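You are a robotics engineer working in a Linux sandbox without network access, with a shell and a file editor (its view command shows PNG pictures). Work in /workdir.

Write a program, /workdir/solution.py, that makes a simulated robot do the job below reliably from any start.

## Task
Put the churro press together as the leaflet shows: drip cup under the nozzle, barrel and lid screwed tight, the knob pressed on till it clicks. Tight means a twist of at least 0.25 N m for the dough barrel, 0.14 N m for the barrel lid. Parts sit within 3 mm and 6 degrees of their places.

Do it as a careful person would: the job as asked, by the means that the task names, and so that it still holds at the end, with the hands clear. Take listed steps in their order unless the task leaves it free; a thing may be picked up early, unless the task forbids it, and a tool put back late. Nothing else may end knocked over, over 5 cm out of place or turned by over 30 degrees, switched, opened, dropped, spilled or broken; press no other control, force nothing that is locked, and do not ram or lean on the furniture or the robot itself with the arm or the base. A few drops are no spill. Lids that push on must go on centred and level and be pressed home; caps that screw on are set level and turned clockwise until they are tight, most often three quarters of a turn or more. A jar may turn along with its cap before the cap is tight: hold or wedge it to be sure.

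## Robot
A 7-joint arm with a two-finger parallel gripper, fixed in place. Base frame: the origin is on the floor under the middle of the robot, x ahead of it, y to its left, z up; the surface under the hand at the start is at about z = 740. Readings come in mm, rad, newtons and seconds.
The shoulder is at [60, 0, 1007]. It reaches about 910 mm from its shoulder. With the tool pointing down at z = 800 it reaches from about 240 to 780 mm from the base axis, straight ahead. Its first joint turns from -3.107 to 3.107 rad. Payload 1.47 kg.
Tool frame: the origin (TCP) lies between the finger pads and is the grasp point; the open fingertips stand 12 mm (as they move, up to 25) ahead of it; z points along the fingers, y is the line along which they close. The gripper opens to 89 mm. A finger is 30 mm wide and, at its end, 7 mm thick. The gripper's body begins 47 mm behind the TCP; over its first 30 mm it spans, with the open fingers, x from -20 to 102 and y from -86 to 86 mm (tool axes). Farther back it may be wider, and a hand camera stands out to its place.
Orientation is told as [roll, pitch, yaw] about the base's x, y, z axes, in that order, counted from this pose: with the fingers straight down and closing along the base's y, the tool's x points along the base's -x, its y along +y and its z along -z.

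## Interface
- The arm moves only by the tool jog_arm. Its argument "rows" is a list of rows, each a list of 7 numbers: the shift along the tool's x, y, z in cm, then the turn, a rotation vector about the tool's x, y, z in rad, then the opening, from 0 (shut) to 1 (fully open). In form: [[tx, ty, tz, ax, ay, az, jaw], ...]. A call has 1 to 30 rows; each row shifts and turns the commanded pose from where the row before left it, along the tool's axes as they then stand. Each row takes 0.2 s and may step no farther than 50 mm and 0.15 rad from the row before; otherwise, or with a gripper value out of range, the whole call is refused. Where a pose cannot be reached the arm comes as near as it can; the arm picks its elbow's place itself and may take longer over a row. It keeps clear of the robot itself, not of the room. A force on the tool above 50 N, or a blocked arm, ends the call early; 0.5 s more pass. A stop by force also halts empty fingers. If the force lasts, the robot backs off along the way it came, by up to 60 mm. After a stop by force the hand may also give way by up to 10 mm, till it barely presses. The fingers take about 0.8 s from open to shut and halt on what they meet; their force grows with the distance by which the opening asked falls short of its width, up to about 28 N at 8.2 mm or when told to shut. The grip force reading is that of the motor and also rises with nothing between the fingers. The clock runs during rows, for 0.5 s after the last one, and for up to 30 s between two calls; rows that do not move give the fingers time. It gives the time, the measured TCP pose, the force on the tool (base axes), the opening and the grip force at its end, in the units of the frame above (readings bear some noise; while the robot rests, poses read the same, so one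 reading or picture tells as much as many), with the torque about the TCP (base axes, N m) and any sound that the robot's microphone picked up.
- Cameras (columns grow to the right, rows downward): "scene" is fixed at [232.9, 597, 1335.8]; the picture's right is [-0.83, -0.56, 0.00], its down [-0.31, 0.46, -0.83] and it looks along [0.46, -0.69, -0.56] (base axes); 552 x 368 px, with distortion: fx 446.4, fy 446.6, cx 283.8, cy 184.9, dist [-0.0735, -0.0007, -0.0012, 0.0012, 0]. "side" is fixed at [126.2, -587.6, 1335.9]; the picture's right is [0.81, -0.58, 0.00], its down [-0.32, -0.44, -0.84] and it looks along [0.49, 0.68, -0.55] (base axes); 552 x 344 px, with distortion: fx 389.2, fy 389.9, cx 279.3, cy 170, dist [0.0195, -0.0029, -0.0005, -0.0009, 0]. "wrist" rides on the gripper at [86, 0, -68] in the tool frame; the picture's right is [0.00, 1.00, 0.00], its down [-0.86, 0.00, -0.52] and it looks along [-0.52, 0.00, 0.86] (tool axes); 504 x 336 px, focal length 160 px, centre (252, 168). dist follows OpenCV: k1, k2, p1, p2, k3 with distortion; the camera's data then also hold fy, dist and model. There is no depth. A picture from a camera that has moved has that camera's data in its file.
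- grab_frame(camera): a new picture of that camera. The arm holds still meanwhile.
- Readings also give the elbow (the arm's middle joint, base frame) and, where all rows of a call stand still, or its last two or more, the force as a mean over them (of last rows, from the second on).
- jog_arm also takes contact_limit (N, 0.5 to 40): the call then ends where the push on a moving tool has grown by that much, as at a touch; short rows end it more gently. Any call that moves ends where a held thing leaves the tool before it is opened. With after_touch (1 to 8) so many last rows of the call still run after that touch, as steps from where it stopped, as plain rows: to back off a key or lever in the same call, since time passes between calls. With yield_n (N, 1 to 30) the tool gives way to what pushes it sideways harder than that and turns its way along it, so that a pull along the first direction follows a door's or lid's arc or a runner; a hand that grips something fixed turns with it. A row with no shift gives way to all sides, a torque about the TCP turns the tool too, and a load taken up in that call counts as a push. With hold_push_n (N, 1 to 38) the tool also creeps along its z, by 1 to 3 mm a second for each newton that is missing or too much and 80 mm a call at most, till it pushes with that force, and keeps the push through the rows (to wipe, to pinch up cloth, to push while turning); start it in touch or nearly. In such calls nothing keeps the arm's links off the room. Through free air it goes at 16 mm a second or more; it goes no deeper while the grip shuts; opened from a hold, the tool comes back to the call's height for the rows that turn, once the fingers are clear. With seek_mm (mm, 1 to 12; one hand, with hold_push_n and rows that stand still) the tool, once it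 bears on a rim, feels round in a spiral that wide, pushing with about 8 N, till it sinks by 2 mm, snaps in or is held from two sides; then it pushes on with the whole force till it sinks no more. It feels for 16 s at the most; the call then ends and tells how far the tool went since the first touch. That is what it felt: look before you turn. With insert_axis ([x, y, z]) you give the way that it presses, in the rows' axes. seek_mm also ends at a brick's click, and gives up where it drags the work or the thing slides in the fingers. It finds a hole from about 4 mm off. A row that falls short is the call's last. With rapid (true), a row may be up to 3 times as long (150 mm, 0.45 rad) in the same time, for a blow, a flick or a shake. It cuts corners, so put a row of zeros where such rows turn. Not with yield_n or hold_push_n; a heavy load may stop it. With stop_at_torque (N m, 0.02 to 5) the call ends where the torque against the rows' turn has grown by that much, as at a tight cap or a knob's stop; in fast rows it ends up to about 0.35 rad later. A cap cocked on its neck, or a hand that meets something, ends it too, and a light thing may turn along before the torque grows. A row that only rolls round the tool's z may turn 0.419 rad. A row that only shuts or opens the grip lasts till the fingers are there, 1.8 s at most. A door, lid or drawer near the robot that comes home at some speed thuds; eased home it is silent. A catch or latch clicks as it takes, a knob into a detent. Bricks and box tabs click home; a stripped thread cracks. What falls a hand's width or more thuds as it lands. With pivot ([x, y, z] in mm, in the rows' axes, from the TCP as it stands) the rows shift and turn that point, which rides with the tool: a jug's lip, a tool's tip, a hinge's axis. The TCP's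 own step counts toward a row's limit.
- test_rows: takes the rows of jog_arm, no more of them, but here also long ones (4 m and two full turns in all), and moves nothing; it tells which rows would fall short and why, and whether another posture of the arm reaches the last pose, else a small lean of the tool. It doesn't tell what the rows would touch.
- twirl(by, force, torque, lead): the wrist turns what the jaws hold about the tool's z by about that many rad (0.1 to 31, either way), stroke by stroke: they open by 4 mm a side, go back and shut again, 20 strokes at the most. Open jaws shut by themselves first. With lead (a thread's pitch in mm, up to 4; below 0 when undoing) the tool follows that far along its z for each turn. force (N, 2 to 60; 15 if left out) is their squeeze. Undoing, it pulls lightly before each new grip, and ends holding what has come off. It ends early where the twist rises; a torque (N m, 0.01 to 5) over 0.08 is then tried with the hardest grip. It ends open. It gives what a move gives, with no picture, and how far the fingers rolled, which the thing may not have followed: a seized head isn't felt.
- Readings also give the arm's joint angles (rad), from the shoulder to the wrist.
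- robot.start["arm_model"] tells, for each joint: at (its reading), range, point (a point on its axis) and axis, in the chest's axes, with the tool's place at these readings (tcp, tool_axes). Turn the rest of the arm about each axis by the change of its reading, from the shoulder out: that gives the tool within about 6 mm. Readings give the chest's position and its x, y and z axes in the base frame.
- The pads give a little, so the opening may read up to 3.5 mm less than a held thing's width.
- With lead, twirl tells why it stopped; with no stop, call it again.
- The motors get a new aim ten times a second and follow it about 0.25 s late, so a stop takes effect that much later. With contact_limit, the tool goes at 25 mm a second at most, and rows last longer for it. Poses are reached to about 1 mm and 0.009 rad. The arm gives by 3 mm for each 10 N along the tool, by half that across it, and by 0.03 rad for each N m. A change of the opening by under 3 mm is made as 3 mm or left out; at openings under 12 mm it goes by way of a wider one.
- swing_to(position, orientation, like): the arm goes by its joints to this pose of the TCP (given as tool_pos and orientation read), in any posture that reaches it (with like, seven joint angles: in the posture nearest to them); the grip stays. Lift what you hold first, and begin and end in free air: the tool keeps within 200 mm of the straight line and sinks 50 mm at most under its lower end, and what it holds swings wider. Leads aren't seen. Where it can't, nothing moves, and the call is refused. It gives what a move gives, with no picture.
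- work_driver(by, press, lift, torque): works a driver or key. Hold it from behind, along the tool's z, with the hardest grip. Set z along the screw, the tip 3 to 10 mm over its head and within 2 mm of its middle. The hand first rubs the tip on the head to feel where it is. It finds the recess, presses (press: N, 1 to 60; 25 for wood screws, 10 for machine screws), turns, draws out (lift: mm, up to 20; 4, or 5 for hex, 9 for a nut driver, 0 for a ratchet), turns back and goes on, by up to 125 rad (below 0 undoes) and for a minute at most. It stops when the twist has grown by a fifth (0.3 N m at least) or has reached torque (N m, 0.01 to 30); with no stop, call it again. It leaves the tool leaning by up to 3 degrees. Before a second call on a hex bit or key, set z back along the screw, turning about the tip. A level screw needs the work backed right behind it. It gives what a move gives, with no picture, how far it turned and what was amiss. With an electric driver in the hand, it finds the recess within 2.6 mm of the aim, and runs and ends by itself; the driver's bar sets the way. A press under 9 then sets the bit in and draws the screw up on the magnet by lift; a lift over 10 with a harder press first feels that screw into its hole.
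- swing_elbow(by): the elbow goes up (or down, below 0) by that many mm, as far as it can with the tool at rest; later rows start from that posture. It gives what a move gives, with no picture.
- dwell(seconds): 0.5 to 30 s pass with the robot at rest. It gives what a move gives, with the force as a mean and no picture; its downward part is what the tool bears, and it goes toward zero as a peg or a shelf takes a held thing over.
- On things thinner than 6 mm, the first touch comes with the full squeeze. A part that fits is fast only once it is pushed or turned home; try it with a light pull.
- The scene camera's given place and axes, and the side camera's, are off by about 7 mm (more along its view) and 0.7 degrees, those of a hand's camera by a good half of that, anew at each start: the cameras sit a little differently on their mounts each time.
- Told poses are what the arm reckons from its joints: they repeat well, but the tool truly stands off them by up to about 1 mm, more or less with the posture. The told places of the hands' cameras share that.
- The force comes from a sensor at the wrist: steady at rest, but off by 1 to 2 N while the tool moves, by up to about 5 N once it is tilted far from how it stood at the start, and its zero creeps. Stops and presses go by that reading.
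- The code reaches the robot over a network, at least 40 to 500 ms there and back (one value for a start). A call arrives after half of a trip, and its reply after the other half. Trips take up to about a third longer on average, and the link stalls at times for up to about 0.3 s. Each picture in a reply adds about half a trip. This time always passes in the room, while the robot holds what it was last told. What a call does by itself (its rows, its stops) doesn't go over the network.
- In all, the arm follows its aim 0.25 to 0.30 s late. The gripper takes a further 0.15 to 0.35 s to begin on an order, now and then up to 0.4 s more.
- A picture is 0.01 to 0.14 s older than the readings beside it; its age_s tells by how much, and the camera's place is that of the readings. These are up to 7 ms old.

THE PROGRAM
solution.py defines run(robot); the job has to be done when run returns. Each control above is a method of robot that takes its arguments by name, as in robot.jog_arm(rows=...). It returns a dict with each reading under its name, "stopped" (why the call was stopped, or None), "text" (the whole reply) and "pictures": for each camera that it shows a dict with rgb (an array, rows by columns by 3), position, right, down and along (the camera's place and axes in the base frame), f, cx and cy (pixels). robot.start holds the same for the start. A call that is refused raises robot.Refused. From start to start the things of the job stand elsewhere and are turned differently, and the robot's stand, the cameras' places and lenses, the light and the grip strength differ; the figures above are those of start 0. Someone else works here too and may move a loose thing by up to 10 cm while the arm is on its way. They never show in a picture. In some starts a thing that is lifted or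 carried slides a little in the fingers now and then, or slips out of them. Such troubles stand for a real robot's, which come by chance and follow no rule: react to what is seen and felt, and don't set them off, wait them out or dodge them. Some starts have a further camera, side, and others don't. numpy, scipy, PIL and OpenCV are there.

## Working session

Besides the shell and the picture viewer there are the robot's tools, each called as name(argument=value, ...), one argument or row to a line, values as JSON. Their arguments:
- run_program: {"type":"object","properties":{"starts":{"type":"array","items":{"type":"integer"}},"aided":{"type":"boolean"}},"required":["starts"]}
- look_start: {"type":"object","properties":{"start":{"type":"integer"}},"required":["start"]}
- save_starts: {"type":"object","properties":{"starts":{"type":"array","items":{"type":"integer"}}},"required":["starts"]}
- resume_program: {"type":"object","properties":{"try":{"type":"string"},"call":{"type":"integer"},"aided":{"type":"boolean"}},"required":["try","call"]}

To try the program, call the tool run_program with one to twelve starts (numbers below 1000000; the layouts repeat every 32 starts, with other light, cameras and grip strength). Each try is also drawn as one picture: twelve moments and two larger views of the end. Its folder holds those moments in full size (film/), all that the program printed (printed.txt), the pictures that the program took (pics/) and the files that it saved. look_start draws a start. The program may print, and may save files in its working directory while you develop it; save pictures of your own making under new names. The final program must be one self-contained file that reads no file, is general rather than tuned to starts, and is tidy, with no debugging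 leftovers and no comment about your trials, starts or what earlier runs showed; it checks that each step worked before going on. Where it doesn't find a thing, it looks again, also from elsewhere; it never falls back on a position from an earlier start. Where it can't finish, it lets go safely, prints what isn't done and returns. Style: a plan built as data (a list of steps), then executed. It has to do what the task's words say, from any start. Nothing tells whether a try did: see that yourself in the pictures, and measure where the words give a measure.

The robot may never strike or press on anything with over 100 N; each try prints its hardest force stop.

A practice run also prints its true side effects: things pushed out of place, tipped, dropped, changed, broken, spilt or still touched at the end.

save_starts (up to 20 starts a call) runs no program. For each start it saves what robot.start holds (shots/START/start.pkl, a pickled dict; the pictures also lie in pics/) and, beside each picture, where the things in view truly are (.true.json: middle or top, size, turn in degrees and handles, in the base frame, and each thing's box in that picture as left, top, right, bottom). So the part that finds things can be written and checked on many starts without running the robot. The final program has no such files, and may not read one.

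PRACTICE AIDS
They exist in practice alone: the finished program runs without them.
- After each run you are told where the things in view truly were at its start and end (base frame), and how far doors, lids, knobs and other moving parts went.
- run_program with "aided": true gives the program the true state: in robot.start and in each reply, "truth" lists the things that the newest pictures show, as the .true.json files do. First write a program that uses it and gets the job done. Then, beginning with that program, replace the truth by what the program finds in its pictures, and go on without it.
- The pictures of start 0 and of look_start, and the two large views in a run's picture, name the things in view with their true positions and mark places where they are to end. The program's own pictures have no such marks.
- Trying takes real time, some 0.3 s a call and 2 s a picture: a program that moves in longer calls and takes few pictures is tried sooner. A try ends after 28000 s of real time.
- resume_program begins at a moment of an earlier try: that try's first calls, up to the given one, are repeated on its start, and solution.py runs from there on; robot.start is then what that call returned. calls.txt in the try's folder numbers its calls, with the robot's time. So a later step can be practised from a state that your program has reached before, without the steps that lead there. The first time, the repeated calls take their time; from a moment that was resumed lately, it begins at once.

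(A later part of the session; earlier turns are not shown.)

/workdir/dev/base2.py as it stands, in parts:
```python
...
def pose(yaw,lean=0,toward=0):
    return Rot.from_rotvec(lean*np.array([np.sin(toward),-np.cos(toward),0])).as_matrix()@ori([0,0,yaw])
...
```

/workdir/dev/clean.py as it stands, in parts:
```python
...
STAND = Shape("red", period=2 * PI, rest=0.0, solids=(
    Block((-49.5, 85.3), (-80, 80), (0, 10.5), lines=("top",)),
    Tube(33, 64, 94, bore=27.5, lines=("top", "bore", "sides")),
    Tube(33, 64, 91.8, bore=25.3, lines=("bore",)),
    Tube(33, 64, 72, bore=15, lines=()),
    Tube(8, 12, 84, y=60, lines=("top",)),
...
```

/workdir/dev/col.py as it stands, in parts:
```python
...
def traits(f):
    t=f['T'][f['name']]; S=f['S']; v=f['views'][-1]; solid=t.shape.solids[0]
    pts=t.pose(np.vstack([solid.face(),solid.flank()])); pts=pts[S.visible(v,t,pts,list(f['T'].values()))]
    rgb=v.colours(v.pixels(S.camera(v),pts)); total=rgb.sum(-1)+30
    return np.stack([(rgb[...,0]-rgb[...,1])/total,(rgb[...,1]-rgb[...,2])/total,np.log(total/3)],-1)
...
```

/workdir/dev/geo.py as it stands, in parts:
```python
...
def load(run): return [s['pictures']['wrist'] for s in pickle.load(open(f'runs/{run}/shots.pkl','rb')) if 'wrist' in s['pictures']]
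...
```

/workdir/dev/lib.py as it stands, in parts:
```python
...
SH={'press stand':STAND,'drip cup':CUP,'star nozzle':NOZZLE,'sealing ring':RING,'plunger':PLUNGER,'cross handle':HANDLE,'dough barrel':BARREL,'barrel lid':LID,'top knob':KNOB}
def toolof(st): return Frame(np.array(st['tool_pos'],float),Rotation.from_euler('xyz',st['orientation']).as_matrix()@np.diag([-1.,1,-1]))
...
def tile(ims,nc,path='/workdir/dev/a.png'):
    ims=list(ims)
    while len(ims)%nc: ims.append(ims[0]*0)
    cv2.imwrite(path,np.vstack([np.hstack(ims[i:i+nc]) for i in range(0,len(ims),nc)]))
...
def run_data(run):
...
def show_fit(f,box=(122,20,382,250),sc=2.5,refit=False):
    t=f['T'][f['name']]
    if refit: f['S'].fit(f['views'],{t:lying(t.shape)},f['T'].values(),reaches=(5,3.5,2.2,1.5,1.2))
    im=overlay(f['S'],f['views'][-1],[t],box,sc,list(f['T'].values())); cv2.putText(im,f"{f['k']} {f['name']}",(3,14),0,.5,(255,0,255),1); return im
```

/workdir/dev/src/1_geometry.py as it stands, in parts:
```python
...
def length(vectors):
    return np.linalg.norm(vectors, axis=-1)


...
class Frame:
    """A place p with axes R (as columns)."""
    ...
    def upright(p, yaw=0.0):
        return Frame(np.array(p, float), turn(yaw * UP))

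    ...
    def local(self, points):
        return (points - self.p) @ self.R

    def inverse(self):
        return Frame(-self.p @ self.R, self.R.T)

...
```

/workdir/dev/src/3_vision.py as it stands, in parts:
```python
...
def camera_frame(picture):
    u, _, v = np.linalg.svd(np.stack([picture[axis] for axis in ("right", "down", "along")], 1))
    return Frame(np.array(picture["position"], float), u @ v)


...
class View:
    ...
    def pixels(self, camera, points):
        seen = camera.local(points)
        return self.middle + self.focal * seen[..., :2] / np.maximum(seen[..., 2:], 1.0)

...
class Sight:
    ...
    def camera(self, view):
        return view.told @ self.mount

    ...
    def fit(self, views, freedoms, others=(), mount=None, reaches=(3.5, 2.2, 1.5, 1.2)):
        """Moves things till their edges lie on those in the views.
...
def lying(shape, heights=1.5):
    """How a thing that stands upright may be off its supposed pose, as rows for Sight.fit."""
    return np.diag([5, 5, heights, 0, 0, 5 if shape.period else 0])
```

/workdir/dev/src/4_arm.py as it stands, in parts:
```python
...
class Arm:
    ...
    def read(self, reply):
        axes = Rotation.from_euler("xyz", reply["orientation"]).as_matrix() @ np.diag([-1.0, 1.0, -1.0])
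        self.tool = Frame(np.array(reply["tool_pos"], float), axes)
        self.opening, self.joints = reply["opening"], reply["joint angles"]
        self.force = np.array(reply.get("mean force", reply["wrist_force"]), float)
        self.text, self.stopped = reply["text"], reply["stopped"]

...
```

run_program(
  starts=[0,2,3,5,6,9],
  aided=true,
)

```text
start 0: the program ran to its end; ended at 599 s after 268 calls; force stops 0; side effects: churro knob is still touched; picture: runs/027_start0/film.png
truly, at the start (base frame, mm): press stand middle [635.0, -30.0, 787.0], turned -90.0 degrees; drip cup middle [570.0, -225.0, 753.0], turned -90.0 degrees; star nozzle middle [585.0, 255.0, 753.0], turned -90.0 degrees; sealing ring middle [585.0, 168.0, 755.0], turned -90.0 degrees; plunger middle [705.0, 165.0, 827.0], turned -90.0 degrees; cross handle middle [660.0, -270.0, 753.0], turned -90.0 degrees; dough barrel middle [705.0, 250.0, 799.0], turned -90.0 degrees; barrel lid middle [570.0, -312.0, 753.0], turned -90.0 degrees; top knob middle [727.0, -270.0, 756.0], turned -90.0 degrees; grey spares tray middle [645.0, -270.0, 746.0], turned -90.0 degrees
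truly, at the end (base frame, mm): press stand middle [636.0, -30.0, 787.0], turned -90.0 degrees; drip cup middle [654.0, -30.0, 763.0], turned -82.0 degrees; star nozzle middle [654.0, -30.0, 809.0], turned -152.0 degrees; sealing ring middle [652.0, -29.0, 821.0], turned 179.0 degrees; plunger middle [653.0, -31.0, 907.0], turned -107.0 degrees; cross handle middle [654.0, -31.0, 973.0], turned -90.0 degrees; dough barrel middle [653.0, -30.0, 879.0], turned -137.0 degrees; barrel lid middle [653.0, -30.0, 933.0], turned -47.0 degrees; top knob middle [654.0, -32.0, 995.0], turned -95.0 degrees; churro press leaflet middle [915.0, -4.0, 873.0], turned -90.0 degrees; grey spares tray middle [645.0, -270.0, 746.0], turned -90.0 degrees; grey parts tray middle [645.0, 210.0, 746.0], turned -90.0 degrees
While trying to press the top knob on till it clicks: the top knob does not go in
While trying to press the top knob on till it clicks: the top knob does not go in
While trying to press the top knob on till it clicks: the top knob does not go in
Not done: press the top knob on till it clicks; take the hand away
calls 268 pics 68 cpu 29

start 2: the program ran to its end; ended at 683 s after 371 calls; force stops 0; side effects: none; picture: runs/027_start2/film.png
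truly, at the start (base frame, mm): press stand middle [679.0, -74.0, 787.0], turned -95.0 degrees; drip cup middle [572.0, -281.0, 753.0], turned -91.0 degrees; star nozzle middle [585.0, 205.0, 753.0], turned -90.0 degrees; sealing ring middle [585.0, 118.0, 755.0], turned -90.0 degrees; plunger middle [705.0, 115.0, 827.0], turned -90.0 degrees; cross handle middle [662.0, -328.0, 753.0], turned -91.0 degrees; dough barrel middle [705.0, 200.0, 799.0], turned -90.0 degrees; barrel lid middle [571.0, -368.0, 753.0], turned -91.0 degrees; top knob middle [729.0, -329.0, 756.0], turned -91.0 degrees; grey spares tray middle [647.0, -327.0, 746.0], turned -91.0 degrees
truly, at the end (base frame, mm): press stand middle [679.0, -74.0, 787.0], turned -95.0 degrees; drip cup middle [696.0, -77.0, 763.0], turned -58.0 degrees; star nozzle middle [695.0, -76.0, 809.0], turned -164.0 degrees; sealing ring middle [695.0, -76.0, 821.0], turned 175.0 degrees; plunger middle [696.0, -76.0, 907.0], turned -103.0 degrees; cross handle middle [696.0, -76.0, 973.0], turned -91.0 degrees; dough barrel middle [696.0, -76.0, 879.0], turned -137.0 degrees; barrel lid middle [696.0, -76.0, 933.0], turned -43.0 degrees; top knob middle [696.0, -76.0, 994.0], turned -84.0 degrees; grey parts tray middle [645.0, 160.0, 746.0], turned -90.0 degrees
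While trying to slide the drip cup under the collar: the drip cup is not seated
While trying to lay the sealing ring on the nozzle: the sealing ring did not come up with the hand
While trying to lay the sealing ring on the nozzle: the sealing ring is not seated
While trying to put the cross handle on the rod: the arm was stopped: stopped in row 7: the held thing left the tool; the commanded pose is now the measured one
While trying to press the top knob on till it clicks: the top knob does not go in
While trying to press the top knob on till it clicks: the top knob does not go in
calls 371 pics 87 cpu 38

start 3: the program ran to its end; ended at 615 s after 285 calls; force stops 0; side effects: churro knob is still touched; picture: runs/027_start3/film.png
truly, at the start (base frame, mm): press stand middle [668.0, -113.0, 787.0], turned -1.0 degrees; drip cup middle [570.0, -325.0, 753.0], turned -90.0 degrees; star nozzle middle [584.0, 153.0, 753.0], turned -87.0 degrees; sealing ring middle [589.0, 66.0, 755.0], turned -87.0 degrees; plunger middle [709.0, 70.0, 827.0], turned -87.0 degrees; cross handle middle [660.0, -370.0, 753.0], turned -90.0 degrees; dough barrel middle [704.0, 155.0, 799.0], turned -87.0 degrees; barrel lid middle [570.0, -412.0, 753.0], turned -90.0 degrees; top knob middle [727.0, -370.0, 756.0], turned -90.0 degrees; grey parts tray middle [646.0, 112.0, 746.0], turned -87.0 degrees
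truly, at the end (base frame, mm): press stand middle [668.0, -112.0, 787.0], turned -1.0 degrees; drip cup middle [669.0, -95.0, 763.0], turned -36.0 degrees; star nozzle middle [668.0, -94.0, 809.0], turned 157.0 degrees; sealing ring middle [669.0, -95.0, 821.0], turned 172.0 degrees; plunger middle [669.0, -95.0, 907.0], turned -102.0 degrees; cross handle middle [670.0, -95.0, 973.0], turned -1.0 degrees; dough barrel middle [668.0, -95.0, 879.0], turned -146.0 degrees; barrel lid middle [668.0, -95.0, 933.0], turned -59.0 degrees; top knob middle [670.0, -94.0, 996.0], turned -94.0 degrees; churro press leaflet middle [909.0, -67.0, 873.0], turned -88.0 degrees; grey parts tray middle [646.0, 112.0, 746.0], turned -87.0 degrees; grey spares tray middle [645.0, -370.0, 746.0], turned -90.0 degrees
While trying to press the top knob on till it clicks: the top knob does not go in
While trying to press the top knob on till it clicks: the top knob does not go in
While trying to press the top knob on till it clicks: the top knob does not go in
Not done: press the top knob on till it clicks; take the hand away
calls 285 pics 73 cpu 34

start 5: the program ran to its end; ended at 557 s after 243 calls; force stops 0; side effects: none; picture: runs/027_start5/film.png
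truly, at the start (base frame, mm): press stand middle [636.0, 70.0, 787.0], turned -90.0 degrees; drip cup middle [570.0, -125.0, 753.0], turned -90.0 degrees; star nozzle middle [565.0, 349.0, 753.0], turned -84.0 degrees; sealing ring middle [574.0, 262.0, 755.0], turned -84.0 degrees; plunger middle [694.0, 272.0, 827.0], turned -84.0 degrees; cross handle middle [660.0, -170.0, 753.0], turned -90.0 degrees; dough barrel middle [685.0, 356.0, 799.0], turned -84.0 degrees; barrel lid middle [570.0, -212.0, 753.0], turned -90.0 degrees; top knob middle [727.0, -170.0, 756.0], turned -90.0 degrees; grey parts tray middle [629.0, 310.0, 746.0], turned -84.0 degrees
truly, at the end (base frame, mm): press stand middle [635.0, 70.0, 787.0], turned -90.0 degrees; drip cup middle [653.0, 70.0, 763.0], turned -99.0 degrees; star nozzle middle [653.0, 70.0, 809.0], turned -161.0 degrees; sealing ring middle [652.0, 70.0, 821.0], turned -172.0 degrees; plunger middle [653.0, 70.0, 907.0], turned -102.0 degrees; cross handle middle [654.0, 70.0, 973.0], turned 89.0 degrees; dough barrel middle [653.0, 70.0, 879.0], turned -151.0 degrees; barrel lid middle [653.0, 70.0, 933.0], turned -54.0 degrees; top knob middle [653.0, 70.0, 994.0], turned -70.0 degrees; grey spares tray middle [645.0, -170.0, 746.0], turned -90.0 degrees
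calls 243 pics 55 cpu 28

start 6: the program ran to its end; ended at 163 s after 107 calls; force stops 0; side effects: none; picture: runs/027_start6/film.png
truly, at the start (base frame, mm): press stand middle [678.0, -54.0, 787.0], turned 14.0 degrees; drip cup middle [572.0, -221.0, 753.0], turned -91.0 degrees; star nozzle middle [588.0, 255.0, 753.0], turned -91.0 degrees; sealing ring middle [587.0, 168.0, 755.0], turned -91.0 degrees; plunger middle [707.0, 163.0, 827.0], turned -91.0 degrees; cross handle middle [661.0, -267.0, 753.0], turned -91.0 degrees; dough barrel middle [708.0, 248.0, 799.0], turned -91.0 degrees; barrel lid middle [571.0, -308.0, 753.0], turned -91.0 degrees; top knob middle [728.0, -268.0, 756.0], turned -91.0 degrees; grey parts tray middle [648.0, 209.0, 746.0], turned -91.0 degrees
truly, at the end (base frame, mm): press stand middle [678.0, -54.0, 787.0], turned 14.0 degrees; drip cup middle [675.0, -36.0, 763.0], turned 151.0 degrees; star nozzle middle [674.0, -38.0, 809.0], turned -175.0 degrees; sealing ring middle [587.0, 168.0, 755.0], turned -91.0 degrees; plunger middle [707.0, 163.0, 827.0], turned -91.0 degrees; cross handle middle [661.0, -267.0, 753.0], turned -91.0 degrees; dough barrel middle [708.0, 248.0, 799.0], turned -91.0 degrees; barrel lid middle [571.0, -308.0, 753.0], turned -91.0 degrees; top knob middle [728.0, -268.0, 756.0], turned -91.0 degrees; grey spares tray middle [646.0, -267.0, 746.0], turned -91.0 degrees; churro press leaflet middle [906.0, 17.0, 873.0], turned -93.0 degrees; grey parts tray middle [648.0, 209.0, 746.0], turned -91.0 degrees
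While trying to lay the sealing ring on the nozzle: the sealing ring did not come up with the hand
While trying to lay the sealing ring on the nozzle: the sealing ring is not seated
While trying to lay the sealing ring on the nozzle: the sealing ring is not seated
Not done: lay the sealing ring on the nozzle; screw the dough barrel tight; put the plunger into the barrel; screw the barrel lid tight; put the cross handle on the rod; press the top knob on till it clicks; take the hand away
calls 107 pics 31 cpu 18

start 9: the program ran to its end; ended at 536 s after 256 calls; force stops 0; side effects: none; picture: runs/027_start9/film.png
truly, at the start (base frame, mm): press stand middle [711.0, -114.0, 787.0], turned 102.0 degrees; drip cup middle [570.0, -325.0, 753.0], turned -90.0 degrees; star nozzle middle [569.0, 151.0, 753.0], turned -87.0 degrees; sealing ring middle [575.0, 64.0, 755.0], turned -87.0 degrees; plunger middle [695.0, 68.0, 827.0], turned -87.0 degrees; cross handle middle [660.0, -370.0, 753.0], turned -90.0 degrees; dough barrel middle [690.0, 153.0, 799.0], turned -87.0 degrees; barrel lid middle [570.0, -412.0, 753.0], turned -90.0 degrees; top knob middle [727.0, -370.0, 756.0], turned -90.0 degrees
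truly, at the end (base frame, mm): press stand middle [680.0, -110.0, 787.0], turned 102.0 degrees; drip cup middle [663.0, -115.0, 763.0], turned -44.0 degrees; star nozzle middle [662.0, -113.0, 809.0], turned 166.0 degrees; sealing ring middle [662.0, -114.0, 821.0], turned 169.0 degrees; plunger middle [664.0, -114.0, 907.0], turned -104.0 degrees; cross handle middle [664.0, -114.0, 973.0], turned -76.0 degrees; dough barrel middle [663.0, -114.0, 879.0], turned -147.0 degrees; barrel lid middle [663.0, -114.0, 933.0], turned -52.0 degrees; top knob middle [664.0, -114.0, 994.0], turned -91.0 degrees; grey parts tray middle [632.0, 110.0, 746.0], turned -87.0 degrees
calls 256 pics 59 cpu 28
```

```bash
cd /workdir; sed -n '/== pick top knob/,/== recover/p' runs/027_start0/log.txt | cut -c1-190 | tail -32; echo; sed -n '/== insert top knob/,/== recover/p' runs/027_start5/log.txt | cut -c1-190 | head -24
```

```text
#210 PIC 50
     confirm top knob ok 0.81/0.89 0.80/0.89 0.50/0.91 0.20/0.91 0.21/0.89 [ 728.5 -269.2  770.5] y1.0 tilt0.6 d[0.5 0.  1.4] err[1.5 0.7 1.5] true[727.0, -270.0, 781.0] y-90 tilt0
#211 jog_9  t422.2 [685.9, -254.1, 1042.1] [0.002, 0.117, -3.124] F[-0.3, 0.3, -0.8] o25.7 g27.2  
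#212 jog_8  t424.4 [627.3, -28.7, 1044.6] [0.004, 0.119, 3.094] F[-0.3, 0.0, 0.1] o25.7 g27.8  
#213 jog_1  t425.4 [628.6, -28.4, 1043.8] [0.0, 0.117, 3.093] F[0.1, 0.0, 0.8] o25.7 g27.9  
#214 PIC 51
     confirm top knob ok 0.90/0.62 0.87/0.63 0.54/0.69 0.26/0.68 0.20/0.55 [ 633.6  -28.2 1015.8] y-2.9 tilt0.5 d[ 0.5 -0.   0.9] err[2.6 0.7 2.8] true[631.0, -29.0, 1025.0] y-94 tilt0
     confirm press ok 0.71/0.50 [652.9 -29.2 739.8] y-179.7 tilt0.0 d[-0.1  0.1 -0.2] err[-1.1  0.7 -0.2] true[636.0, -30.0, 787.0] y-90 tilt0
     confirm cross handle ok 0.77/0.61 [653.3 -29.9 963.9] y-89.7 tilt0.0 d[-0.  -0.1 -0.1] err[ 0.3  0.1 -0.1] true[653.0, -30.0, 973.0] y-90 tilt0
#215 jog_3  t427.1 [648.2, -30.2, 1025.2] [0.0, 0.117, 3.093] F[-0.3, -0.1, 0.3] o25.7 g28.3  
#216 PIC 52
     confirm top knob ok 0.88/0.60 0.85/0.61 0.47/0.68 0.25/0.64 0.34/0.50 [653.1 -30.3 997.9] y-2.9 tilt0.6 d[0.2 0.  0.3] err[2.  0.6 2.9] true[651.0, -31.0, 1007.0] y-94 tilt0
#217 jog_2  t429.1 [648.5, -29.2, 1020.3] [0.005, 0.112, 3.093] F[0.0, -0.5, 1.9] o25.7 g27.5  
#218 jog_2  t430.1 [648.5, -29.3, 1020.1] [0.005, 0.11, 3.093] F[0.1, -0.2, 1.2] o25.7 g28.1  
#219 jog_2  t431.2 [648.9, -29.8, 1020.1] [0.005, 0.11, 3.093] F[0.0, -0.1, 0.5] o25.7 g28.3  
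== insert top knob
#220 jog_8 {'contact_limit': 4.0} t433.0 [648.8, -30.3, 1014.0] [0.005, 0.11, 3.093] F[0.3, 0.1, 0.7] o25.7 g27.5 stopped in row 6: the force on the tool changed by as much as was asked; the
#221 PIC 53
     confirm top knob ok 0.75/0.65 0.74/0.66 0.30/0.71 0.28/0.69 0.46/0.55 [654.  -30.2 986.5] y-2.9 tilt0.2 d[-0.  -0.1 -0.2] err[ 1.9 -0.3  2.5] true[652.0, -30.0, 996.0] y-94 tilt1
#222 jog_5 {'hold_push_n': 8, 'seek_mm': 3} t450.4 [648.9, -28.4, 1013.9] [0.005, 0.122, 3.082] F[0.2, 0.09, 8.18] o25.7 g27.9  ['the tool went since the first touch: [-1.3, 1.5, 0.0]']
#223 jog_2 {'contact_limit': 4.0} t451.4 [649.5, -28.2, 1013.8] [0.007, 0.124, 3.087] F[0.2, -0.7, 10.8] o25.7 g28.1  
#224 jog_5 {'contact_limit': 4.0} t453.0 [650.2, -28.6, 1014.2] [0.007, 0.127, 3.088] F[-0.2, -0.1, 2.0] o25.7 g27.6 stopped in row 5: the force on the tool changed by as much as was asked; 
#225 PIC 54
     confirm top knob ok 0.77/0.65 0.75/0.66 0.35/0.73 0.39/0.65 0.44/0.54 [655.4 -28.7 986.4] y-3.2 tilt1.4 d[-0.   0.   0.1] err[2.2 0.3 2.4] true[653.0, -29.0, 996.0] y-94 tilt1
#226 jog_5 {'hold_push_n': 8, 'seek_mm': 3} t470.5 [649.6, -31.3, 1013.6] [0.007, 0.138, 3.088] F[-0.05, -0.75, 8.18] o25.7 g28.2  ['the tool went since the first touch: [-1.0, -2.4, -0.1]']
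#227 jog_2 {'contact_limit': 4.0} t471.5 [649.8, -31.3, 1013.6] [0.004, 0.138, 3.08] F[0.2, 1.3, 11.2] o25.7 g28.1  
#228 jog_5 {'contact_limit': 4.0} t473.0 [649.8, -31.3, 1013.8] [0.007, 0.135, 3.082] F[0.1, 0.2, 1.7] o25.7 g28.4 stopped in row 5: the force on the tool changed by as much as was asked; th
#229 PIC 55
     confirm top knob ok 0.74/0.64 0.73/0.65 0.37/0.74 0.38/0.62 0.44/0.53 [655.7 -31.4 986.8] y-3.5 tilt1.6 d[0.1 0.  0.4] err[2.3 0.7 2.8] true[653.0, -32.0, 996.0] y-95 tilt0
#230 jog_5 {'hold_push_n': 8, 'seek_mm': 3} t480.2 [652.7, -31.1, 1014.0] [-0.006, 0.12, 3.084] F[0.08, 2.43, 8.03] o25.7 g27.8 stopped in row 5: it sank and bears again, or is held from two
!!!! SETBACK the top knob does not go in
== recover top knob

== insert top knob
#220 jog_8 {'contact_limit': 4.0} t505.1 [653.7, 70.4, 1017.6] [0.0, 0.0, -3.017] F[1.0, 0.6, 0.6] o25.5 g27.9 stopped in row 6: the force on the tool changed by as much as was asked; the co
#221 PIC 53
     confirm top knob ok 0.73/0.73 0.69/0.73 0.17/0.84 0.30/0.82 0.30/0.70 [654.6  71.  990.3] y7.5 tilt0.3 d[ 0.1  0.1 -0.1] err[1.6 0.9 2.3] true[653.0, 70.0, 1000.0] y-75 tilt0
#222 jog_5 {'hold_push_n': 8, 'seek_mm': 3} t523.8 [655.5, 70.8, 1012.4] [0.003, 0.004, -3.037] F[1.1, -0.81, 7.27] o25.5 g28.3  ['the tool went since the first touch: [1.5, 0.2, 0.0]']
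#223 jog_1 {'contact_limit': 4.0} t524.9 [655.6, 70.8, 1012.4] [0.002, 0.0, -3.021] F[-3.0, -2.2, 8.9] o25.5 g27.7  
#224 jog_4 {'contact_limit': 4.0} t526.7 [655.5, 70.9, 1012.5] [0.004, 0.0, -3.021] F[-1.2, -0.8, 0.8] o25.5 g27.8 stopped in row 4: the force on the tool changed by as much as was asked; th
== let_go 
#225 jog_1  t528.2 [656.1, 72.9, 1012.2] [0.004, 0.0, -3.021] F[0.45, 0.05, -0.03] o42.0 g0.0  
== rise_clear top knob
#226 jog_3  t529.7 [655.7, 72.8, 1041.2] [-0.003, 0.004, -3.021] F[1.0, 0.6, -0.4] o42.0 g0.0  
#227 jog_1  t531.4 [655.6, 73.2, 1040.7] [-0.007, 0.002, -3.021] F[0.91, 0.6, -0.31] o0.0 g22.0  
#228 jog_1  t532.5 [654.1, 70.3, 1038.4] [0.002, -0.003, -3.021] F[0.7, 0.6, -0.4] o0.0 g22.7  
#229 jog_2  t533.8 [652.8, 71.1, 1038.6] [0.002, -0.003, -3.021] F[1.0, 0.7, -0.4] o0.0 g22.2  
#230 jog_11 {'contact_limit': 4.0} t536.6 [653.0, 70.6, 1031.8] [0.0, -0.003, -3.021] F[0.4, 0.6, 0.3] o0.0 g22.4 stopped in row 10: the force on the tool changed by as much as was asked; th
#231 jog_5  t538.5 [653.2, 70.6, 1031.7] [0.002, 0.0, -3.021] F[0.05, 0.51, 5.04] o0.0 g22.1  
#232 jog_5  t540.4 [653.3, 70.5, 1031.6] [0.002, 0.009, -3.021] F[-0.55, 0.52, 11.56] o0.0 g22.5  
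#233 jog_5  t542.3 [653.5, 70.5, 1031.5] [0.002, 0.014, -3.021] F[-2.15, 0.39, 18.85] o0.0 g22.7  
#234 jog_5  t544.2 [653.4, 70.5, 1031.4] [0.002, 0.019, -3.021] F[-4.21, 0.19, 26.41] o0.0 g22.3  
#235 jog_5  t546.1 [653.3, 70.4, 1030.3] [0.002, 0.021, -3.021] F[-7.53, -0.85, 32.95] o0.0 g22.0  ['heard: snap']
#236 jog_3  t547.6 [653.8, 70.5, 1030.4] [0.0, -0.005, -3.023] F[-2.5, -0.2, 15.8] o0.0 g22.2  
#237 jog_3  t549.1 [652.4, 71.0, 1031.2] [-0.002, -0.021, -3.023] F[0.7, 1.0, -0.3] o0.0 g22.7  
#238 jog_3  t550.5 [653.7, 70.5, 1045.6] [0.0, 0.003, -3.023] F[0.7, 0.7, -0.3] o0.0 g22.3  
== check_seated top knob
```

```bash
cd /workdir; sed -n '/== pick sealing/,/SETBACK the sealing ring is not/p' runs/027_start6/log.txt | cut -c1-190 | head -50; echo; sed -n '/== pick sealing/,/SETBACK the sealing ring is not/p' runs/027_start2/log.txt | cut -c1-190 | grep -v "jog" | head -24
```

```text
== pick sealing ring
#82 jog_2  t131.4 [639.4, -35.9, 949.0] [0.002, 0.002, 3.075] F[0.0, 0.4, -0.3] o88.7 g0.1  
#83 jog_14  t134.9 [587.6, 168.2, 949.2] [0.001, 0.0, -1.588] F[0.2, 0.3, -0.1] o88.7 g0.2  
#84 jog_1  t136.3 [587.6, 168.1, 945.0] [0.001, 0.0, -1.59] F[0.2, 0.2, -0.1] o70.7 g0.0  
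#85 PIC 23
     confirm sealing ring ok 0.79/0.42 [587.8 167.9 752.7] y0.0 tilt0.0 d[ 0.1 -0.4 -0.7] err[ 0.8 -0.1  0.7] true[587.0, 168.0, 755.0] y-91 tilt0
     confirm dough barrel ok 0.72/0.74 [709.5 247.9 743.9] y0.0 tilt0.0 d[ 0.   0.2 -0.4] err[ 1.5 -0.1 -0.1] true[708.0, 248.0, 799.0] y-91 tilt0
     confirm plunger ok 0.76/0.79 [708.6 162.3 742.8] y0.0 tilt0.0 d[ 0.5  0.6 -0. ] err[ 1.6 -0.7 -1.2] true[707.0, 163.0, 827.0] y-91 tilt0
#86 jog_4  t138.2 [587.1, 168.7, 796.8] [0.0, 0.0, -1.588] F[0.1, 0.4, 0.1] o70.7 g0.1  
#87 PIC 24
     confirm sealing ring ok 0.61/0.33 [587.9 167.5 751.6] y0.0 tilt0.0 d[ 0.1 -0.4 -1. ] err[ 0.9 -0.5 -0.4] true[587.0, 168.0, 755.0] y-91 tilt0
#88 jog_2  t139.6 [587.6, 167.9, 795.8] [0.001, 0.0, -1.59] F[-0.1, 0.0, -0.1] o70.7 g0.1  
#89 jog_6 {'contact_limit': 5.0} t141.5 [587.2, 167.5, 775.0] [0.0, 0.0, -1.59] F[-0.1, 0.3, 0.2] o70.7 g0.1  
#90 jog_1  t143.2 [587.1, 167.6, 775.5] [0.0, 0.0, -1.59] F[-0.08, 0.25, 0.3] o36.4 g2.2  
#91 jog_3  t144.6 [587.0, 167.4, 800.2] [0.0, 0.0, -1.59] F[0.2, 0.2, -0.3] o36.4 g2.3  
#92 PIC 25
     confirm sealing ring FAILED 0.53/0.18 0.52/0.19 0.46/0.18 0.37/0.21 0.41/0.21 [588.5 167.6 776.7] y88.9 tilt0.1 d[0. 0. 0.] err[ 1.5 -0.4 -0.3] true[587.0, 168.0, 780.0] y-91 tilt0
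!!!! SETBACK the sealing ring is not in the fingers as it should be

== pick sealing ring
#91 PIC 20
     confirm sealing ring ok 0.77/0.40 [584.7 116.6 749.9] y0.0 tilt0.0 d[0.3 1.  0.3] err[-0.3 -1.4 -2.1] true[585.0, 118.0, 755.0] y-90 tilt0
     confirm dough barrel ok 0.74/0.74 [705.  200.  743.4] y0.0 tilt0.0 d[0.1 0.5 0.4] err[-0.   0.  -0.6] true[705.0, 200.0, 799.0] y-90 tilt0
     confirm plunger ok 0.77/0.77 [705.8 114.1 741.9] y0.0 tilt0.0 d[ 0.4  1.3 -0.4] err[ 0.8 -0.9 -2.1] true[705.0, 115.0, 827.0] y-90 tilt0
#93 PIC 21
     confirm sealing ring ok 0.67/0.24 [584.3 118.  751.9] y0.0 tilt0.0 d[-0.4  1.3  2. ] err[-0.7 -0.  -0.1] true[585.0, 118.0, 755.0] y-90 tilt0
#98 PIC 22
     confirm sealing ring FAILED 0.52/0.20 0.52/0.20 0.46/0.23 0.32/0.15 0.31/0.16 [584.3 117.3 775.6] y89.0 tilt0.0 d[0. 0. 0.] err[-0.7 -0.7 -0.4] true[585.0, 118.0, 779.0] y-90 tilt0
!!!! SETBACK the sealing ring is not in the fingers as it should be
== pick sealing ring
#122 PIC 30
     confirm sealing ring ok 0.78/0.36 [584.5 117.3 751.5] y0.0 tilt0.0 d[ 0.9 -2.2  0.3] err[-0.5 -0.7 -0.5] true[585.0, 118.0, 755.0] y-89 tilt0
     confirm dough barrel ok 0.75/0.72 [705.  199.9 743.3] y0.0 tilt0.0 d[ 0.1 -0.1 -0.1] err[ 0.  -0.1 -0.7] true[705.0, 200.0, 799.0] y-90 tilt0
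     confirm plunger ok 0.82/0.76 [705.8 113.9 742.1] y0.0 tilt0.0 d[-0.  -0.1  0.2] err[ 0.8 -1.1 -1.9] true[705.0, 115.0, 827.0] y-90 tilt0
#124 PIC 31
     confirm sealing ring ok 0.68/0.27 [584.1 117.7 751.5] y0.0 tilt0.0 d[-0.5  0.5 -0. ] err[-0.9 -0.3 -0.5] true[585.0, 118.0, 755.0] y-89 tilt0
#129 PIC 32
     confirm sealing ring ok 0.60/0.18 0.59/0.19 0.44/0.23 0.29/0.17 0.29/0.17 [584.6 118.1 775.7] y89.0 tilt0.6 d[0.1 0.8 0.3] err[-0.4  0.2 -0.3] true[585.0, 118.0, 779.0] y-89 tilt0
#133 PIC 33
     confirm sealing ring ok 0.63/0.38 0.54/0.42 0.46/0.23 0.32/0.27 0.30/0.19 [674.  -73.5 859.9] y-6.4 tilt2.8 d[ 1.4 -0.   1.5] err[-0.1  0.6  0.8] true[674.0, -74.0, 862.0] y175 tilt1
     confirm press ok 0.69/0.57 [694.7 -75.1 739. ] y175.1 tilt0.0 d[-0.  -0.2 -1. ] err[-2.2  0.4 -1. ] true[679.0, -74.0, 787.0] y-95 tilt0
#135 PIC 34
     confirm sealing ring ok 0.62/0.38 0.59/0.38 0.43/0.32 0.37/0.24 0.23/0.16 [694.6 -75.  841.3] y-6.5 tilt0.2 d[0.1 0.  0.1] err[ 0.6 -0.   1.3] true[694.0, -75.0, 843.0] y175 tilt3
```

```bash
cd /workdir; cat > dev/slides.py <<'E'
exec(open('/workdir/dev/lib.py').read())
W={'drip cup':56,'star nozzle':49,'sealing ring':37.5,'dough barrel':49,'plunger':10,'barrel lid':58,'cross handle':22,'top knob':26}
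for run in sys.argv[1:]:
    run=os.path.basename(run); d=f'/workdir/runs/{run}/'
    st=pickle.load(open(d+'start.pkl','rb')); rig=toolof(st).inverse()@camera_frame(st['pictures']['wrist']); last={}
    for k,s in enumerate(pickle.load(open(d+'shots.pkl','rb'))):
        if 'wrist' not in s['pictures']: continue
        tool=camera_frame(s['pictures']['wrist'])@rig.inverse(); now={}
        for t in s['truth'] or []:
            if t['name'] in W and abs(s['state']['opening']-W[t['name']])<3:
                q=tool.local(np.array(t['centre']))
                if length(q[:2])<25 and -15<q[2]<75:
                    now[t['name']]=q
                    if t['name'] in last and (length(q-last[t['name']])>2.2 or t['tilt']>3): print(run,k,t['name'],(q-last[t['name']]).round(1),'tilt',t['tilt'])
        last=now
E
python dev/slides.py runs/027* runs/026* runs/025* runs/024* 2>&1 | tail -40; grep -h -B2 -A1 "left the tool" runs/027_start2/log.txt | cut -c1-200
```

```text
027_start2 39 dough barrel [ 0.4 -1.   3.6] tilt 0
027_start2 65 cross handle [-0.2 -0.3  0.1] tilt 180
027_start2 66 cross handle [ 0.7  0.1 -0.4] tilt 180
027_start3 15 star nozzle [-1.6  1.7  0.2] tilt 0
027_start5 27 dough barrel [-2.2  0.5  7.3] tilt 0
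025_start1 28 dough barrel [-0.9  0.1  6.5] tilt 0
025_start1 48 cross handle [-0.2 -0.1  2.4] tilt 0
#240 PIC 56
     confirm cross handle ok 0.79/0.26 0.77/0.26 0.54/0.25 0.35/0.23 0.30/0.23 [ 660.2 -326.7  768.9] y-90.9 tilt0.3 d[0.6 0.4 1.2] err[-0.8  1.3 -0.1] true[661.0, -328.0, 778.0] y-91 tilt0
#241 jog_9  t450.0 [636.8, -315.4, 976.9] [-0.005, -0.006, 1.556] F[0.4, -0.1, -0.1] o0.0 g22.2 stopped in row 7: the held thing left the tool; the commanded pose is now the measured one ['heard: thud
!!!! SETBACK the arm was stopped: stopped in row 7: the held thing left the tool; the commanded pose is now the measured one
== recover cross handle
```

```bash
cd /workdir; cat > /tmp/k.py <<'E'
exec(open('dev/lib.py').read())
W={'drip cup':56,'star nozzle':49,'sealing ring':37.5,'dough barrel':49,'plunger':10,'barrel lid':58,'cross handle':22,'top knob':26}
import collections
for run in sorted(glob.glob('runs/027*')):
    V,F=run_data(run[5:]); R=collections.defaultdict(list)
    for f in F:
        v=f['views'][-1]; n=f['name']
        if n not in W or not f['ok']: continue
        tr=[t for t in v.truth if t['name']==n]
        if not tr or abs(length(v.tool.local(np.array(tr[0]['centre']))[:2]))>25: continue
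        t=f['T'][n]; h=SH[n].height/2
        held=abs(v.hand.shape.solids[-1].opening-W[n])<3
        if held or v.tool.p[2]<880 and tr[0]['centre'][2]<830 and length(np.array(tr[0]['centre'][:2])-f['T'].get('stand',t).pose.p[:2])>90:
            R[n,held].append((t.pose((0,0,h))-tr[0]['centre'])@v.tool.R)
    print(run[5:],' '.join(f"{n.split()[-1][:4]}{'H' if h else 'p'}{np.mean(r,0)[[0,2]].round(1).tolist()}" for (n,h),r in R.items()).replace(', ',','))
E
python /tmp/k.py
```

```text
027_start0 cupp[0.3,-0.9] cupH[0.5,-0.8] nozzp[0.6,-0.3] nozzH[0.5,-0.4] ringp[0.6,-0.5] ringH[2.7,-2.7] barrH[0.4,-0.3] plunH[-0.2,-0.2] lidp[0.1,-0.8] lidH[0.2,-0.2] handp[-0.0,0.3] handH[-0.4,-0.2] knobp[0.2,-0.6] knobH[2.5,-2.6]
027_start2 cupp[-1.4,-0.1] cupH[-0.6,-0.6] nozzp[-0.8,0.6] nozzH[-0.6,-0.3] ringp[-0.2,0.3] ringH[0.2,-0.6] barrH[-0.5,-0.1] plunH[-0.8,0.5] lidp[-0.5,-1.0] lidH[-0.9,0.3] handp[-0.9,1.1] handH[-0.9,0.3] knobp[-1.3,1.7] knobH[1.4,-2.1]
027_start3 cupp[1.0,-1.4] cupH[0.7,-0.9] nozzp[0.1,-0.4] nozzH[0.7,-0.9] ringp[0.9,0.0] ringH[2.0,-2.1] barrH[1.5,-0.6] plunH[2.4,-1.4] lidp[1.4,-1.7] lidH[0.9,-1.1] handp[0.8,-0.3] handH[0.8,-0.6] knobp[-1.8,-0.9] knobH[4.0,-3.5]
027_start5 cupp[1.0,-1.2] cupH[0.8,-0.7] nozzp[-0.0,-0.5] nozzH[0.2,-0.1] ringp[1.1,-0.7] ringH[3.1,-2.9] barrH[1.1,-0.5] plunH[1.1,1.3] lidp[0.6,-1.2] lidH[0.8,-0.1] handp[0.4,-0.1] handH[0.5,-0.2] knobp[1.2,-1.4] knobH[2.2,-2.3]
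027_start6 cupp[1.2,-1.2] cupH[1.1,-0.7] nozzp[0.7,-0.7] nozzH[0.7,-0.2] ringp[-0.4,0.4]
027_start9 cupp[0.8,-1.2] cupH[0.8,-1.3] nozzp[-0.7,-0.2] nozzH[-0.2,0.0] ringp[-0.9,0.4] ringH[0.6,-0.8] barrH[0.2,-3.2] plunH[-1.1,0.5] lidp[0.4,-1.2] lidH[0.0,-0.1] handp[0.7,-0.2] handH[0.6,-0.4] knobp[-1.0,0.2] knobH[0.5,-1.7]
```

```bash
cd /workdir; sed -n '/SETBACK the sealing ring did not/,$p' runs/027_start6/log.txt | cut -c1-190 | grep -v "jog\|PIC\|press ok" | head -12; sed -n '/SETBACK the sealing ring did not/,/== pick dough/p' runs/027_start2/log.txt | cut -c1-190 | grep -v "jog\|PIC\|press ok"| tail -12; grep -B3 -A6 "cup is not seated" runs/027_start2/log.txt | cut -c1-190 | grep -v "jog\|PIC"; cat dev/col.py
```

```text
!!!! SETBACK the sealing ring did not come up with the hand
== recover sealing ring
     confirm sealing ring FAILED 0.51/0.19 0.51/0.20 0.45/0.17 0.37/0.19 0.38/0.20 [588.7 167.7 776.9] y88.9 tilt0.1 d[0. 0. 0.] err[ 1.7 -0.3 -0.1] true[587.0, 168.0, 780.0] y-91 tilt0
!!!! SETBACK the sealing ring is not in the fingers as it should be
== locate sealing ring
     confirm sealing ring ok 0.29/0.14 0.63/0.24 0.63/0.23 [676.5 -38.5 830.4] y88.9 tilt1.3 d[ 2.  -0.1 12.4] err[  89.5 -206.5   78.4] true[587.0, 168.0, 755.0] y-91 tilt0
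== check_seated sealing ring
     confirm sealing ring FAILED 0.48/0.14 [674.5 -38.3 818. ] y89.0 tilt0.0 d[0. 0. 0.] err[  87.5 -206.3   66. ] true[587.0, 168.0, 755.0] y-91 tilt0
!!!! SETBACK the sealing ring is not seated
== recover sealing ring
== locate sealing ring
     confirm sealing ring ok 0.23/0.15 0.65/0.24 0.65/0.23 [676.6 -38.3 830.9] y89.0 tilt1.2 d[ 2.  -0.1 12.9] err[  89.6 -206.4   78.9] true[587.0, 168.0, 755.0] y-91 tilt0
     confirm sealing ring ok 0.78/0.36 [584.5 117.3 751.5] y0.0 tilt0.0 d[ 0.9 -2.2  0.3] err[-0.5 -0.7 -0.5] true[585.0, 118.0, 755.0] y-89 tilt0
     confirm dough barrel ok 0.75/0.72 [705.  199.9 743.3] y0.0 tilt0.0 d[ 0.1 -0.1 -0.1] err[ 0.  -0.1 -0.7] true[705.0, 200.0, 799.0] y-90 tilt0
     confirm plunger ok 0.82/0.76 [705.8 113.9 742.1] y0.0 tilt0.0 d[-0.  -0.1  0.2] err[ 0.8 -1.1 -1.9] true[705.0, 115.0, 827.0] y-90 tilt0
     confirm sealing ring ok 0.68/0.27 [584.1 117.7 751.5] y0.0 tilt0.0 d[-0.5  0.5 -0. ] err[-0.9 -0.3 -0.5] true[585.0, 118.0, 755.0] y-89 tilt0
     confirm sealing ring ok 0.60/0.18 0.59/0.19 0.44/0.23 0.29/0.17 0.29/0.17 [584.6 118.1 775.7] y89.0 tilt0.6 d[0.1 0.8 0.3] err[-0.4  0.2 -0.3] true[585.0, 118.0, 779.0] y-89 tilt0
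     confirm sealing ring ok 0.63/0.38 0.54/0.42 0.46/0.23 0.32/0.27 0.30/0.19 [674.  -73.5 859.9] y-6.4 tilt2.8 d[ 1.4 -0.   1.5] err[-0.1  0.6  0.8] true[674.0, -74.0, 862.0] y175 tilt1
     confirm sealing ring ok 0.62/0.38 0.59/0.38 0.43/0.32 0.37/0.24 0.23/0.16 [694.6 -75.  841.3] y-6.5 tilt0.2 d[0.1 0.  0.1] err[ 0.6 -0.   1.3] true[694.0, -75.0, 843.0] y175 tilt3
== let_go 
== check_seated sealing ring
     confirm sealing ring ok 0.66/0.30 [694.1 -76.2 817.7] y-6.5 tilt0.2 d[-1.3 -0.9 -0.3] err[-0.9 -0.2 -0.3] true[695.0, -76.0, 821.0] y175 tilt0
== present dough barrel
== pick dough barrel
     confirm press ok 0.65/0.79 [695.2 -75.2 739.8] y174.6 tilt0.0 d[ 0.1  0.1 -0.2] err[-1.7  0.5 -0.2] true[679.0, -74.0, 787.0] y-95 tilt0
     confirm drip cup FAILED 0.38/0.23 [695.2 -75.2 754. ] y-5.8 tilt0.0 d[0. 0. 0.] err[1.2 1.8 0. ] true[694.0, -77.0, 763.0] y-59 tilt0
!!!! SETBACK the drip cup is not seated
== recover drip cup
== locate drip cup
exec(open('/workdir/dev/lib.py').read())
def traits(f):
    t=f['T'][f['name']]; S=f['S']; v=f['views'][-1]; solid=t.shape.solids[0]
    pts=t.pose(np.vstack([solid.face(),solid.flank()])); pts=pts[S.visible(v,t,pts,list(f['T'].values()))]
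    rgb=v.colours(v.pixels(S.camera(v),pts)); total=rgb.sum(-1)+30
    return np.stack([(rgb[...,0]-rgb[...,1])/total,(rgb[...,1]-rgb[...,2])/total,np.log(total/3)],-1)
if __name__=='__main__':
  for run in sys.argv[2:]:
    V,F=run_data(run)
    for f in F:
        if f['kind']=='confirm' and sys.argv[1] in f['name']:
            x=traits(f)
            if len(x): print(run,f['k'],f['name'],f['ok'] and 1,len(x),*np.percentile(x,[20,50,80],axis=0).T)
```

```bash
cd /workdir; cat > /tmp/k.py <<'E'
exec(open('dev/lib.py').read())
ims=[]
for run,sel in (('027_start6',lambda f:f['name']=='sealing ring' and f['k'] in(24,25,27)),('027_start2',lambda f:f['name']=='drip cup' and f['k'] in (11,12,13) or f['name']=='sealing ring' and f['k'] in (33,35)),('027_start5',lambda f:f['name']=='sealing ring' and f['k']>19)):
    V,F=run_data(run)
    for f in [f for f in F if sel(f)][:4]:
        t=f['T'][f['name']]; v=f['views'][-1]; c=v.pixels(f['S'].camera(v),t.pose.p); R=55
        box=(int(c[0]-R),max(0,int(c[1]-R)),int(c[0]-R)+2*R,max(0,int(c[1]-R))+2*R); ims.append(show_fit(f,box,3))
tile(ims,4)
E
python /tmp/k.py
```

```text
(no output)
```

View /workdir/dev/a.png

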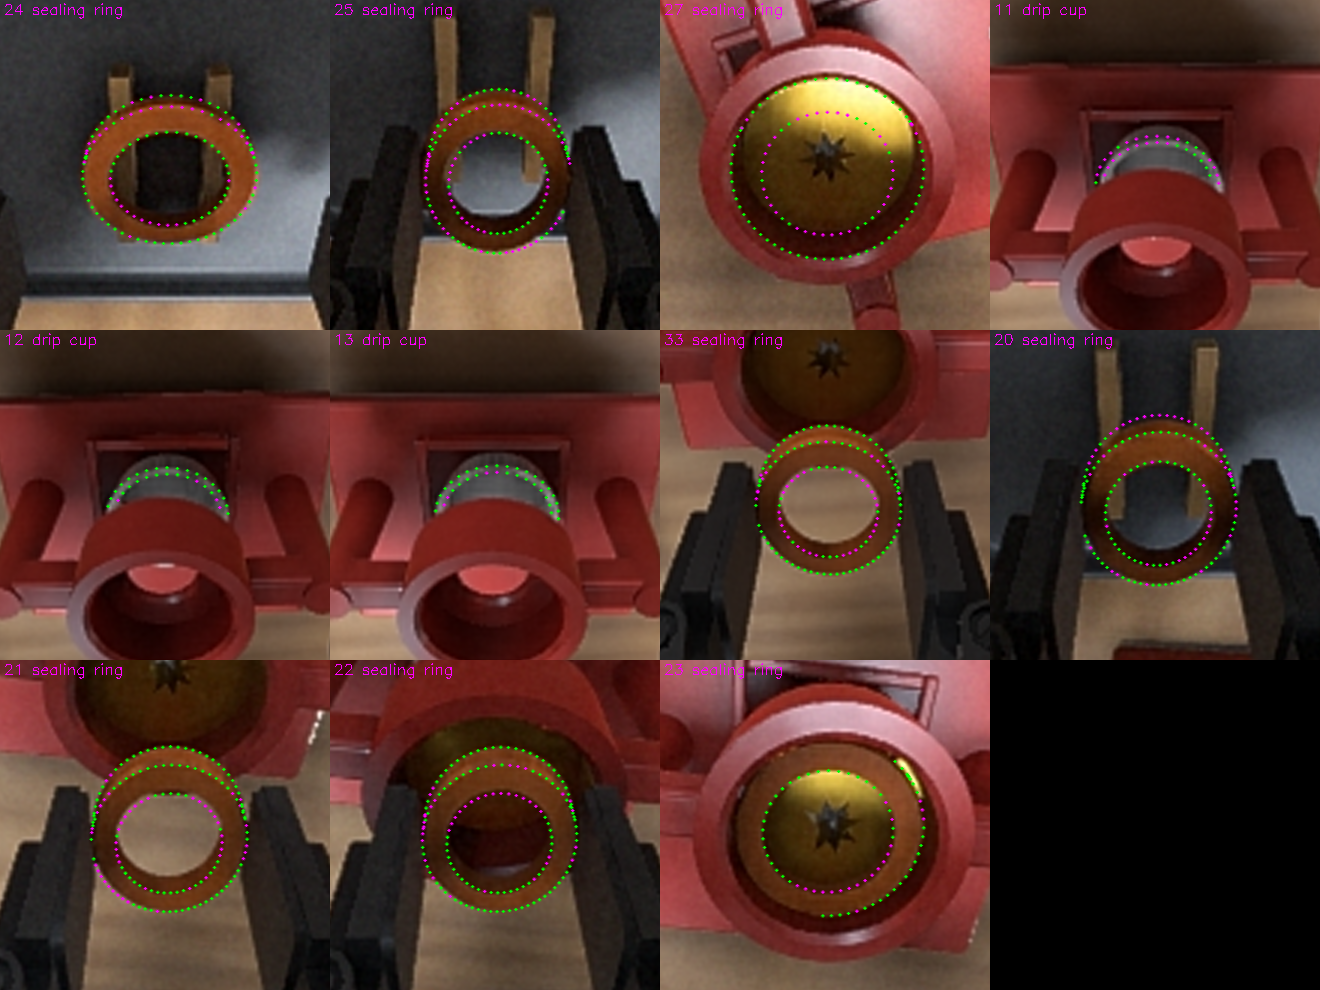

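```bash
cd /workdir; cat > /tmp/k.py <<'E'
exec(open('dev/col.py').read().split("if __name__")[0])
import collections
C=collections.defaultdict(list); E=collections.defaultdict(list)
for run in sorted(glob.glob('runs/027*'))+['runs/026_start1']:
    V,F=run_data(run[5:])
    for f in F:
        n=f['name']; v=f['views'][-1]; t=f['T'][n]
        if f['kind']!='confirm': continue
        tr=[x for x in v.truth if x['name']==('press stand' if n in('press','stand') else n)]
        if not tr: continue
        c=np.array(tr[0]['centre']); loc=(18,0,47) if n in('press','stand') else (0,0,SH[n].height/2)
        if length(t.pose(loc)-c)>5: continue
        x=traits(f)
        if len(x)>4: C[n].append(np.median(x,0))
        if n=='press':
            e0=(t.pose(loc)-c)[:2]; o=[x for x in f['T'].values() if x is not t]
            t.pose=Frame.upright((*t.pose.p[:2],740),t.pose.yaw); f['S'].fit(f['views'],{t:lying(STAND,0)},o); e1=(t.pose(loc)-c)[:2]
            E[run].append((*e0,*e1))
for n,c in C.items(): print(f'{n:14}',len(c),*[np.percentile(np.array(c)[:,k],[2,20,50,80,98]) for k in range(3)])
for r,e in E.items(): print(r,len(e),np.mean(e,0),np.std(e,0))
E
python /tmp/k.py
```

```text
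press          147 [0.07 0.11 0.16 0.29 0.34] [-0.02 -0.01  0.01  0.02  0.03] [3.9  4.45 4.73 5.07 5.41]
drip cup       44 [-0.03 -0.01 -0.    0.03  0.13] [-0.01 -0.01  0.    0.01  0.03] [3.88 4.42 4.77 4.98 5.2 ]
barrel lid     52 [0.2  0.22 0.29 0.32 0.34] [-0.01 -0.    0.01  0.02  0.03] [4.02 4.12 4.36 4.63 4.98]
cross handle   68 [0.01 0.05 0.06 0.08 0.1 ] [0.06 0.08 0.1  0.1  0.12] [4.31 4.47 4.83 5.29 5.47]
top knob       91 [-0.04 -0.01 -0.01  0.01  0.03] [-0.03 -0.01  0.    0.01  0.02] [3.28 3.54 3.81 4.16 4.53]
star nozzle    42 [-0.    0.07  0.1   0.12  0.16] [0.01 0.21 0.22 0.23 0.24] [3.87 4.05 4.24 4.54 5.54]
sealing ring   51 [0.1  0.21 0.23 0.26 0.27] [0.09 0.12 0.14 0.15 0.16] [3.93 4.06 4.21 4.73 5.18]
dough barrel   62 [-0.02 -0.01  0.    0.02  0.05] [-0.01 -0.    0.    0.01  0.04] [4.44 4.6  4.73 5.3  5.52]
plunger        58 [-0.03 -0.02 -0.01  0.    0.01] [-0.01 -0.01 -0.    0.01  0.03] [4.45 4.96 5.07 5.35 5.56]
runs/027_start0 21 [-0.39  0.37 -0.41  0.36] [0.7  0.41 0.64 0.42]
runs/027_start2 28 [-1.6   0.39 -1.47  0.34] [0.36 0.32 0.42 0.35]
runs/027_start3 21 [ 0.31 -0.21  0.29 -0.2 ] [0.64 0.52 0.58 0.55]
runs/027_start5 20 [-0.31  0.29 -0.39  0.29] [0.31 0.28 0.45 0.2 ]
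runs/027_start6 12 [ 0.32 -1.08  0.3  -1.25] [0.41 1.09 0.42 1.13]
runs/027_start9 22 [ 0.1  -1.16  0.15 -1.17] [0.63 0.37 0.46 0.38]
runs/026_start1 23 [-0.42  0.83 -0.35  0.79] [0.85 0.57 0.86 0.61]
```

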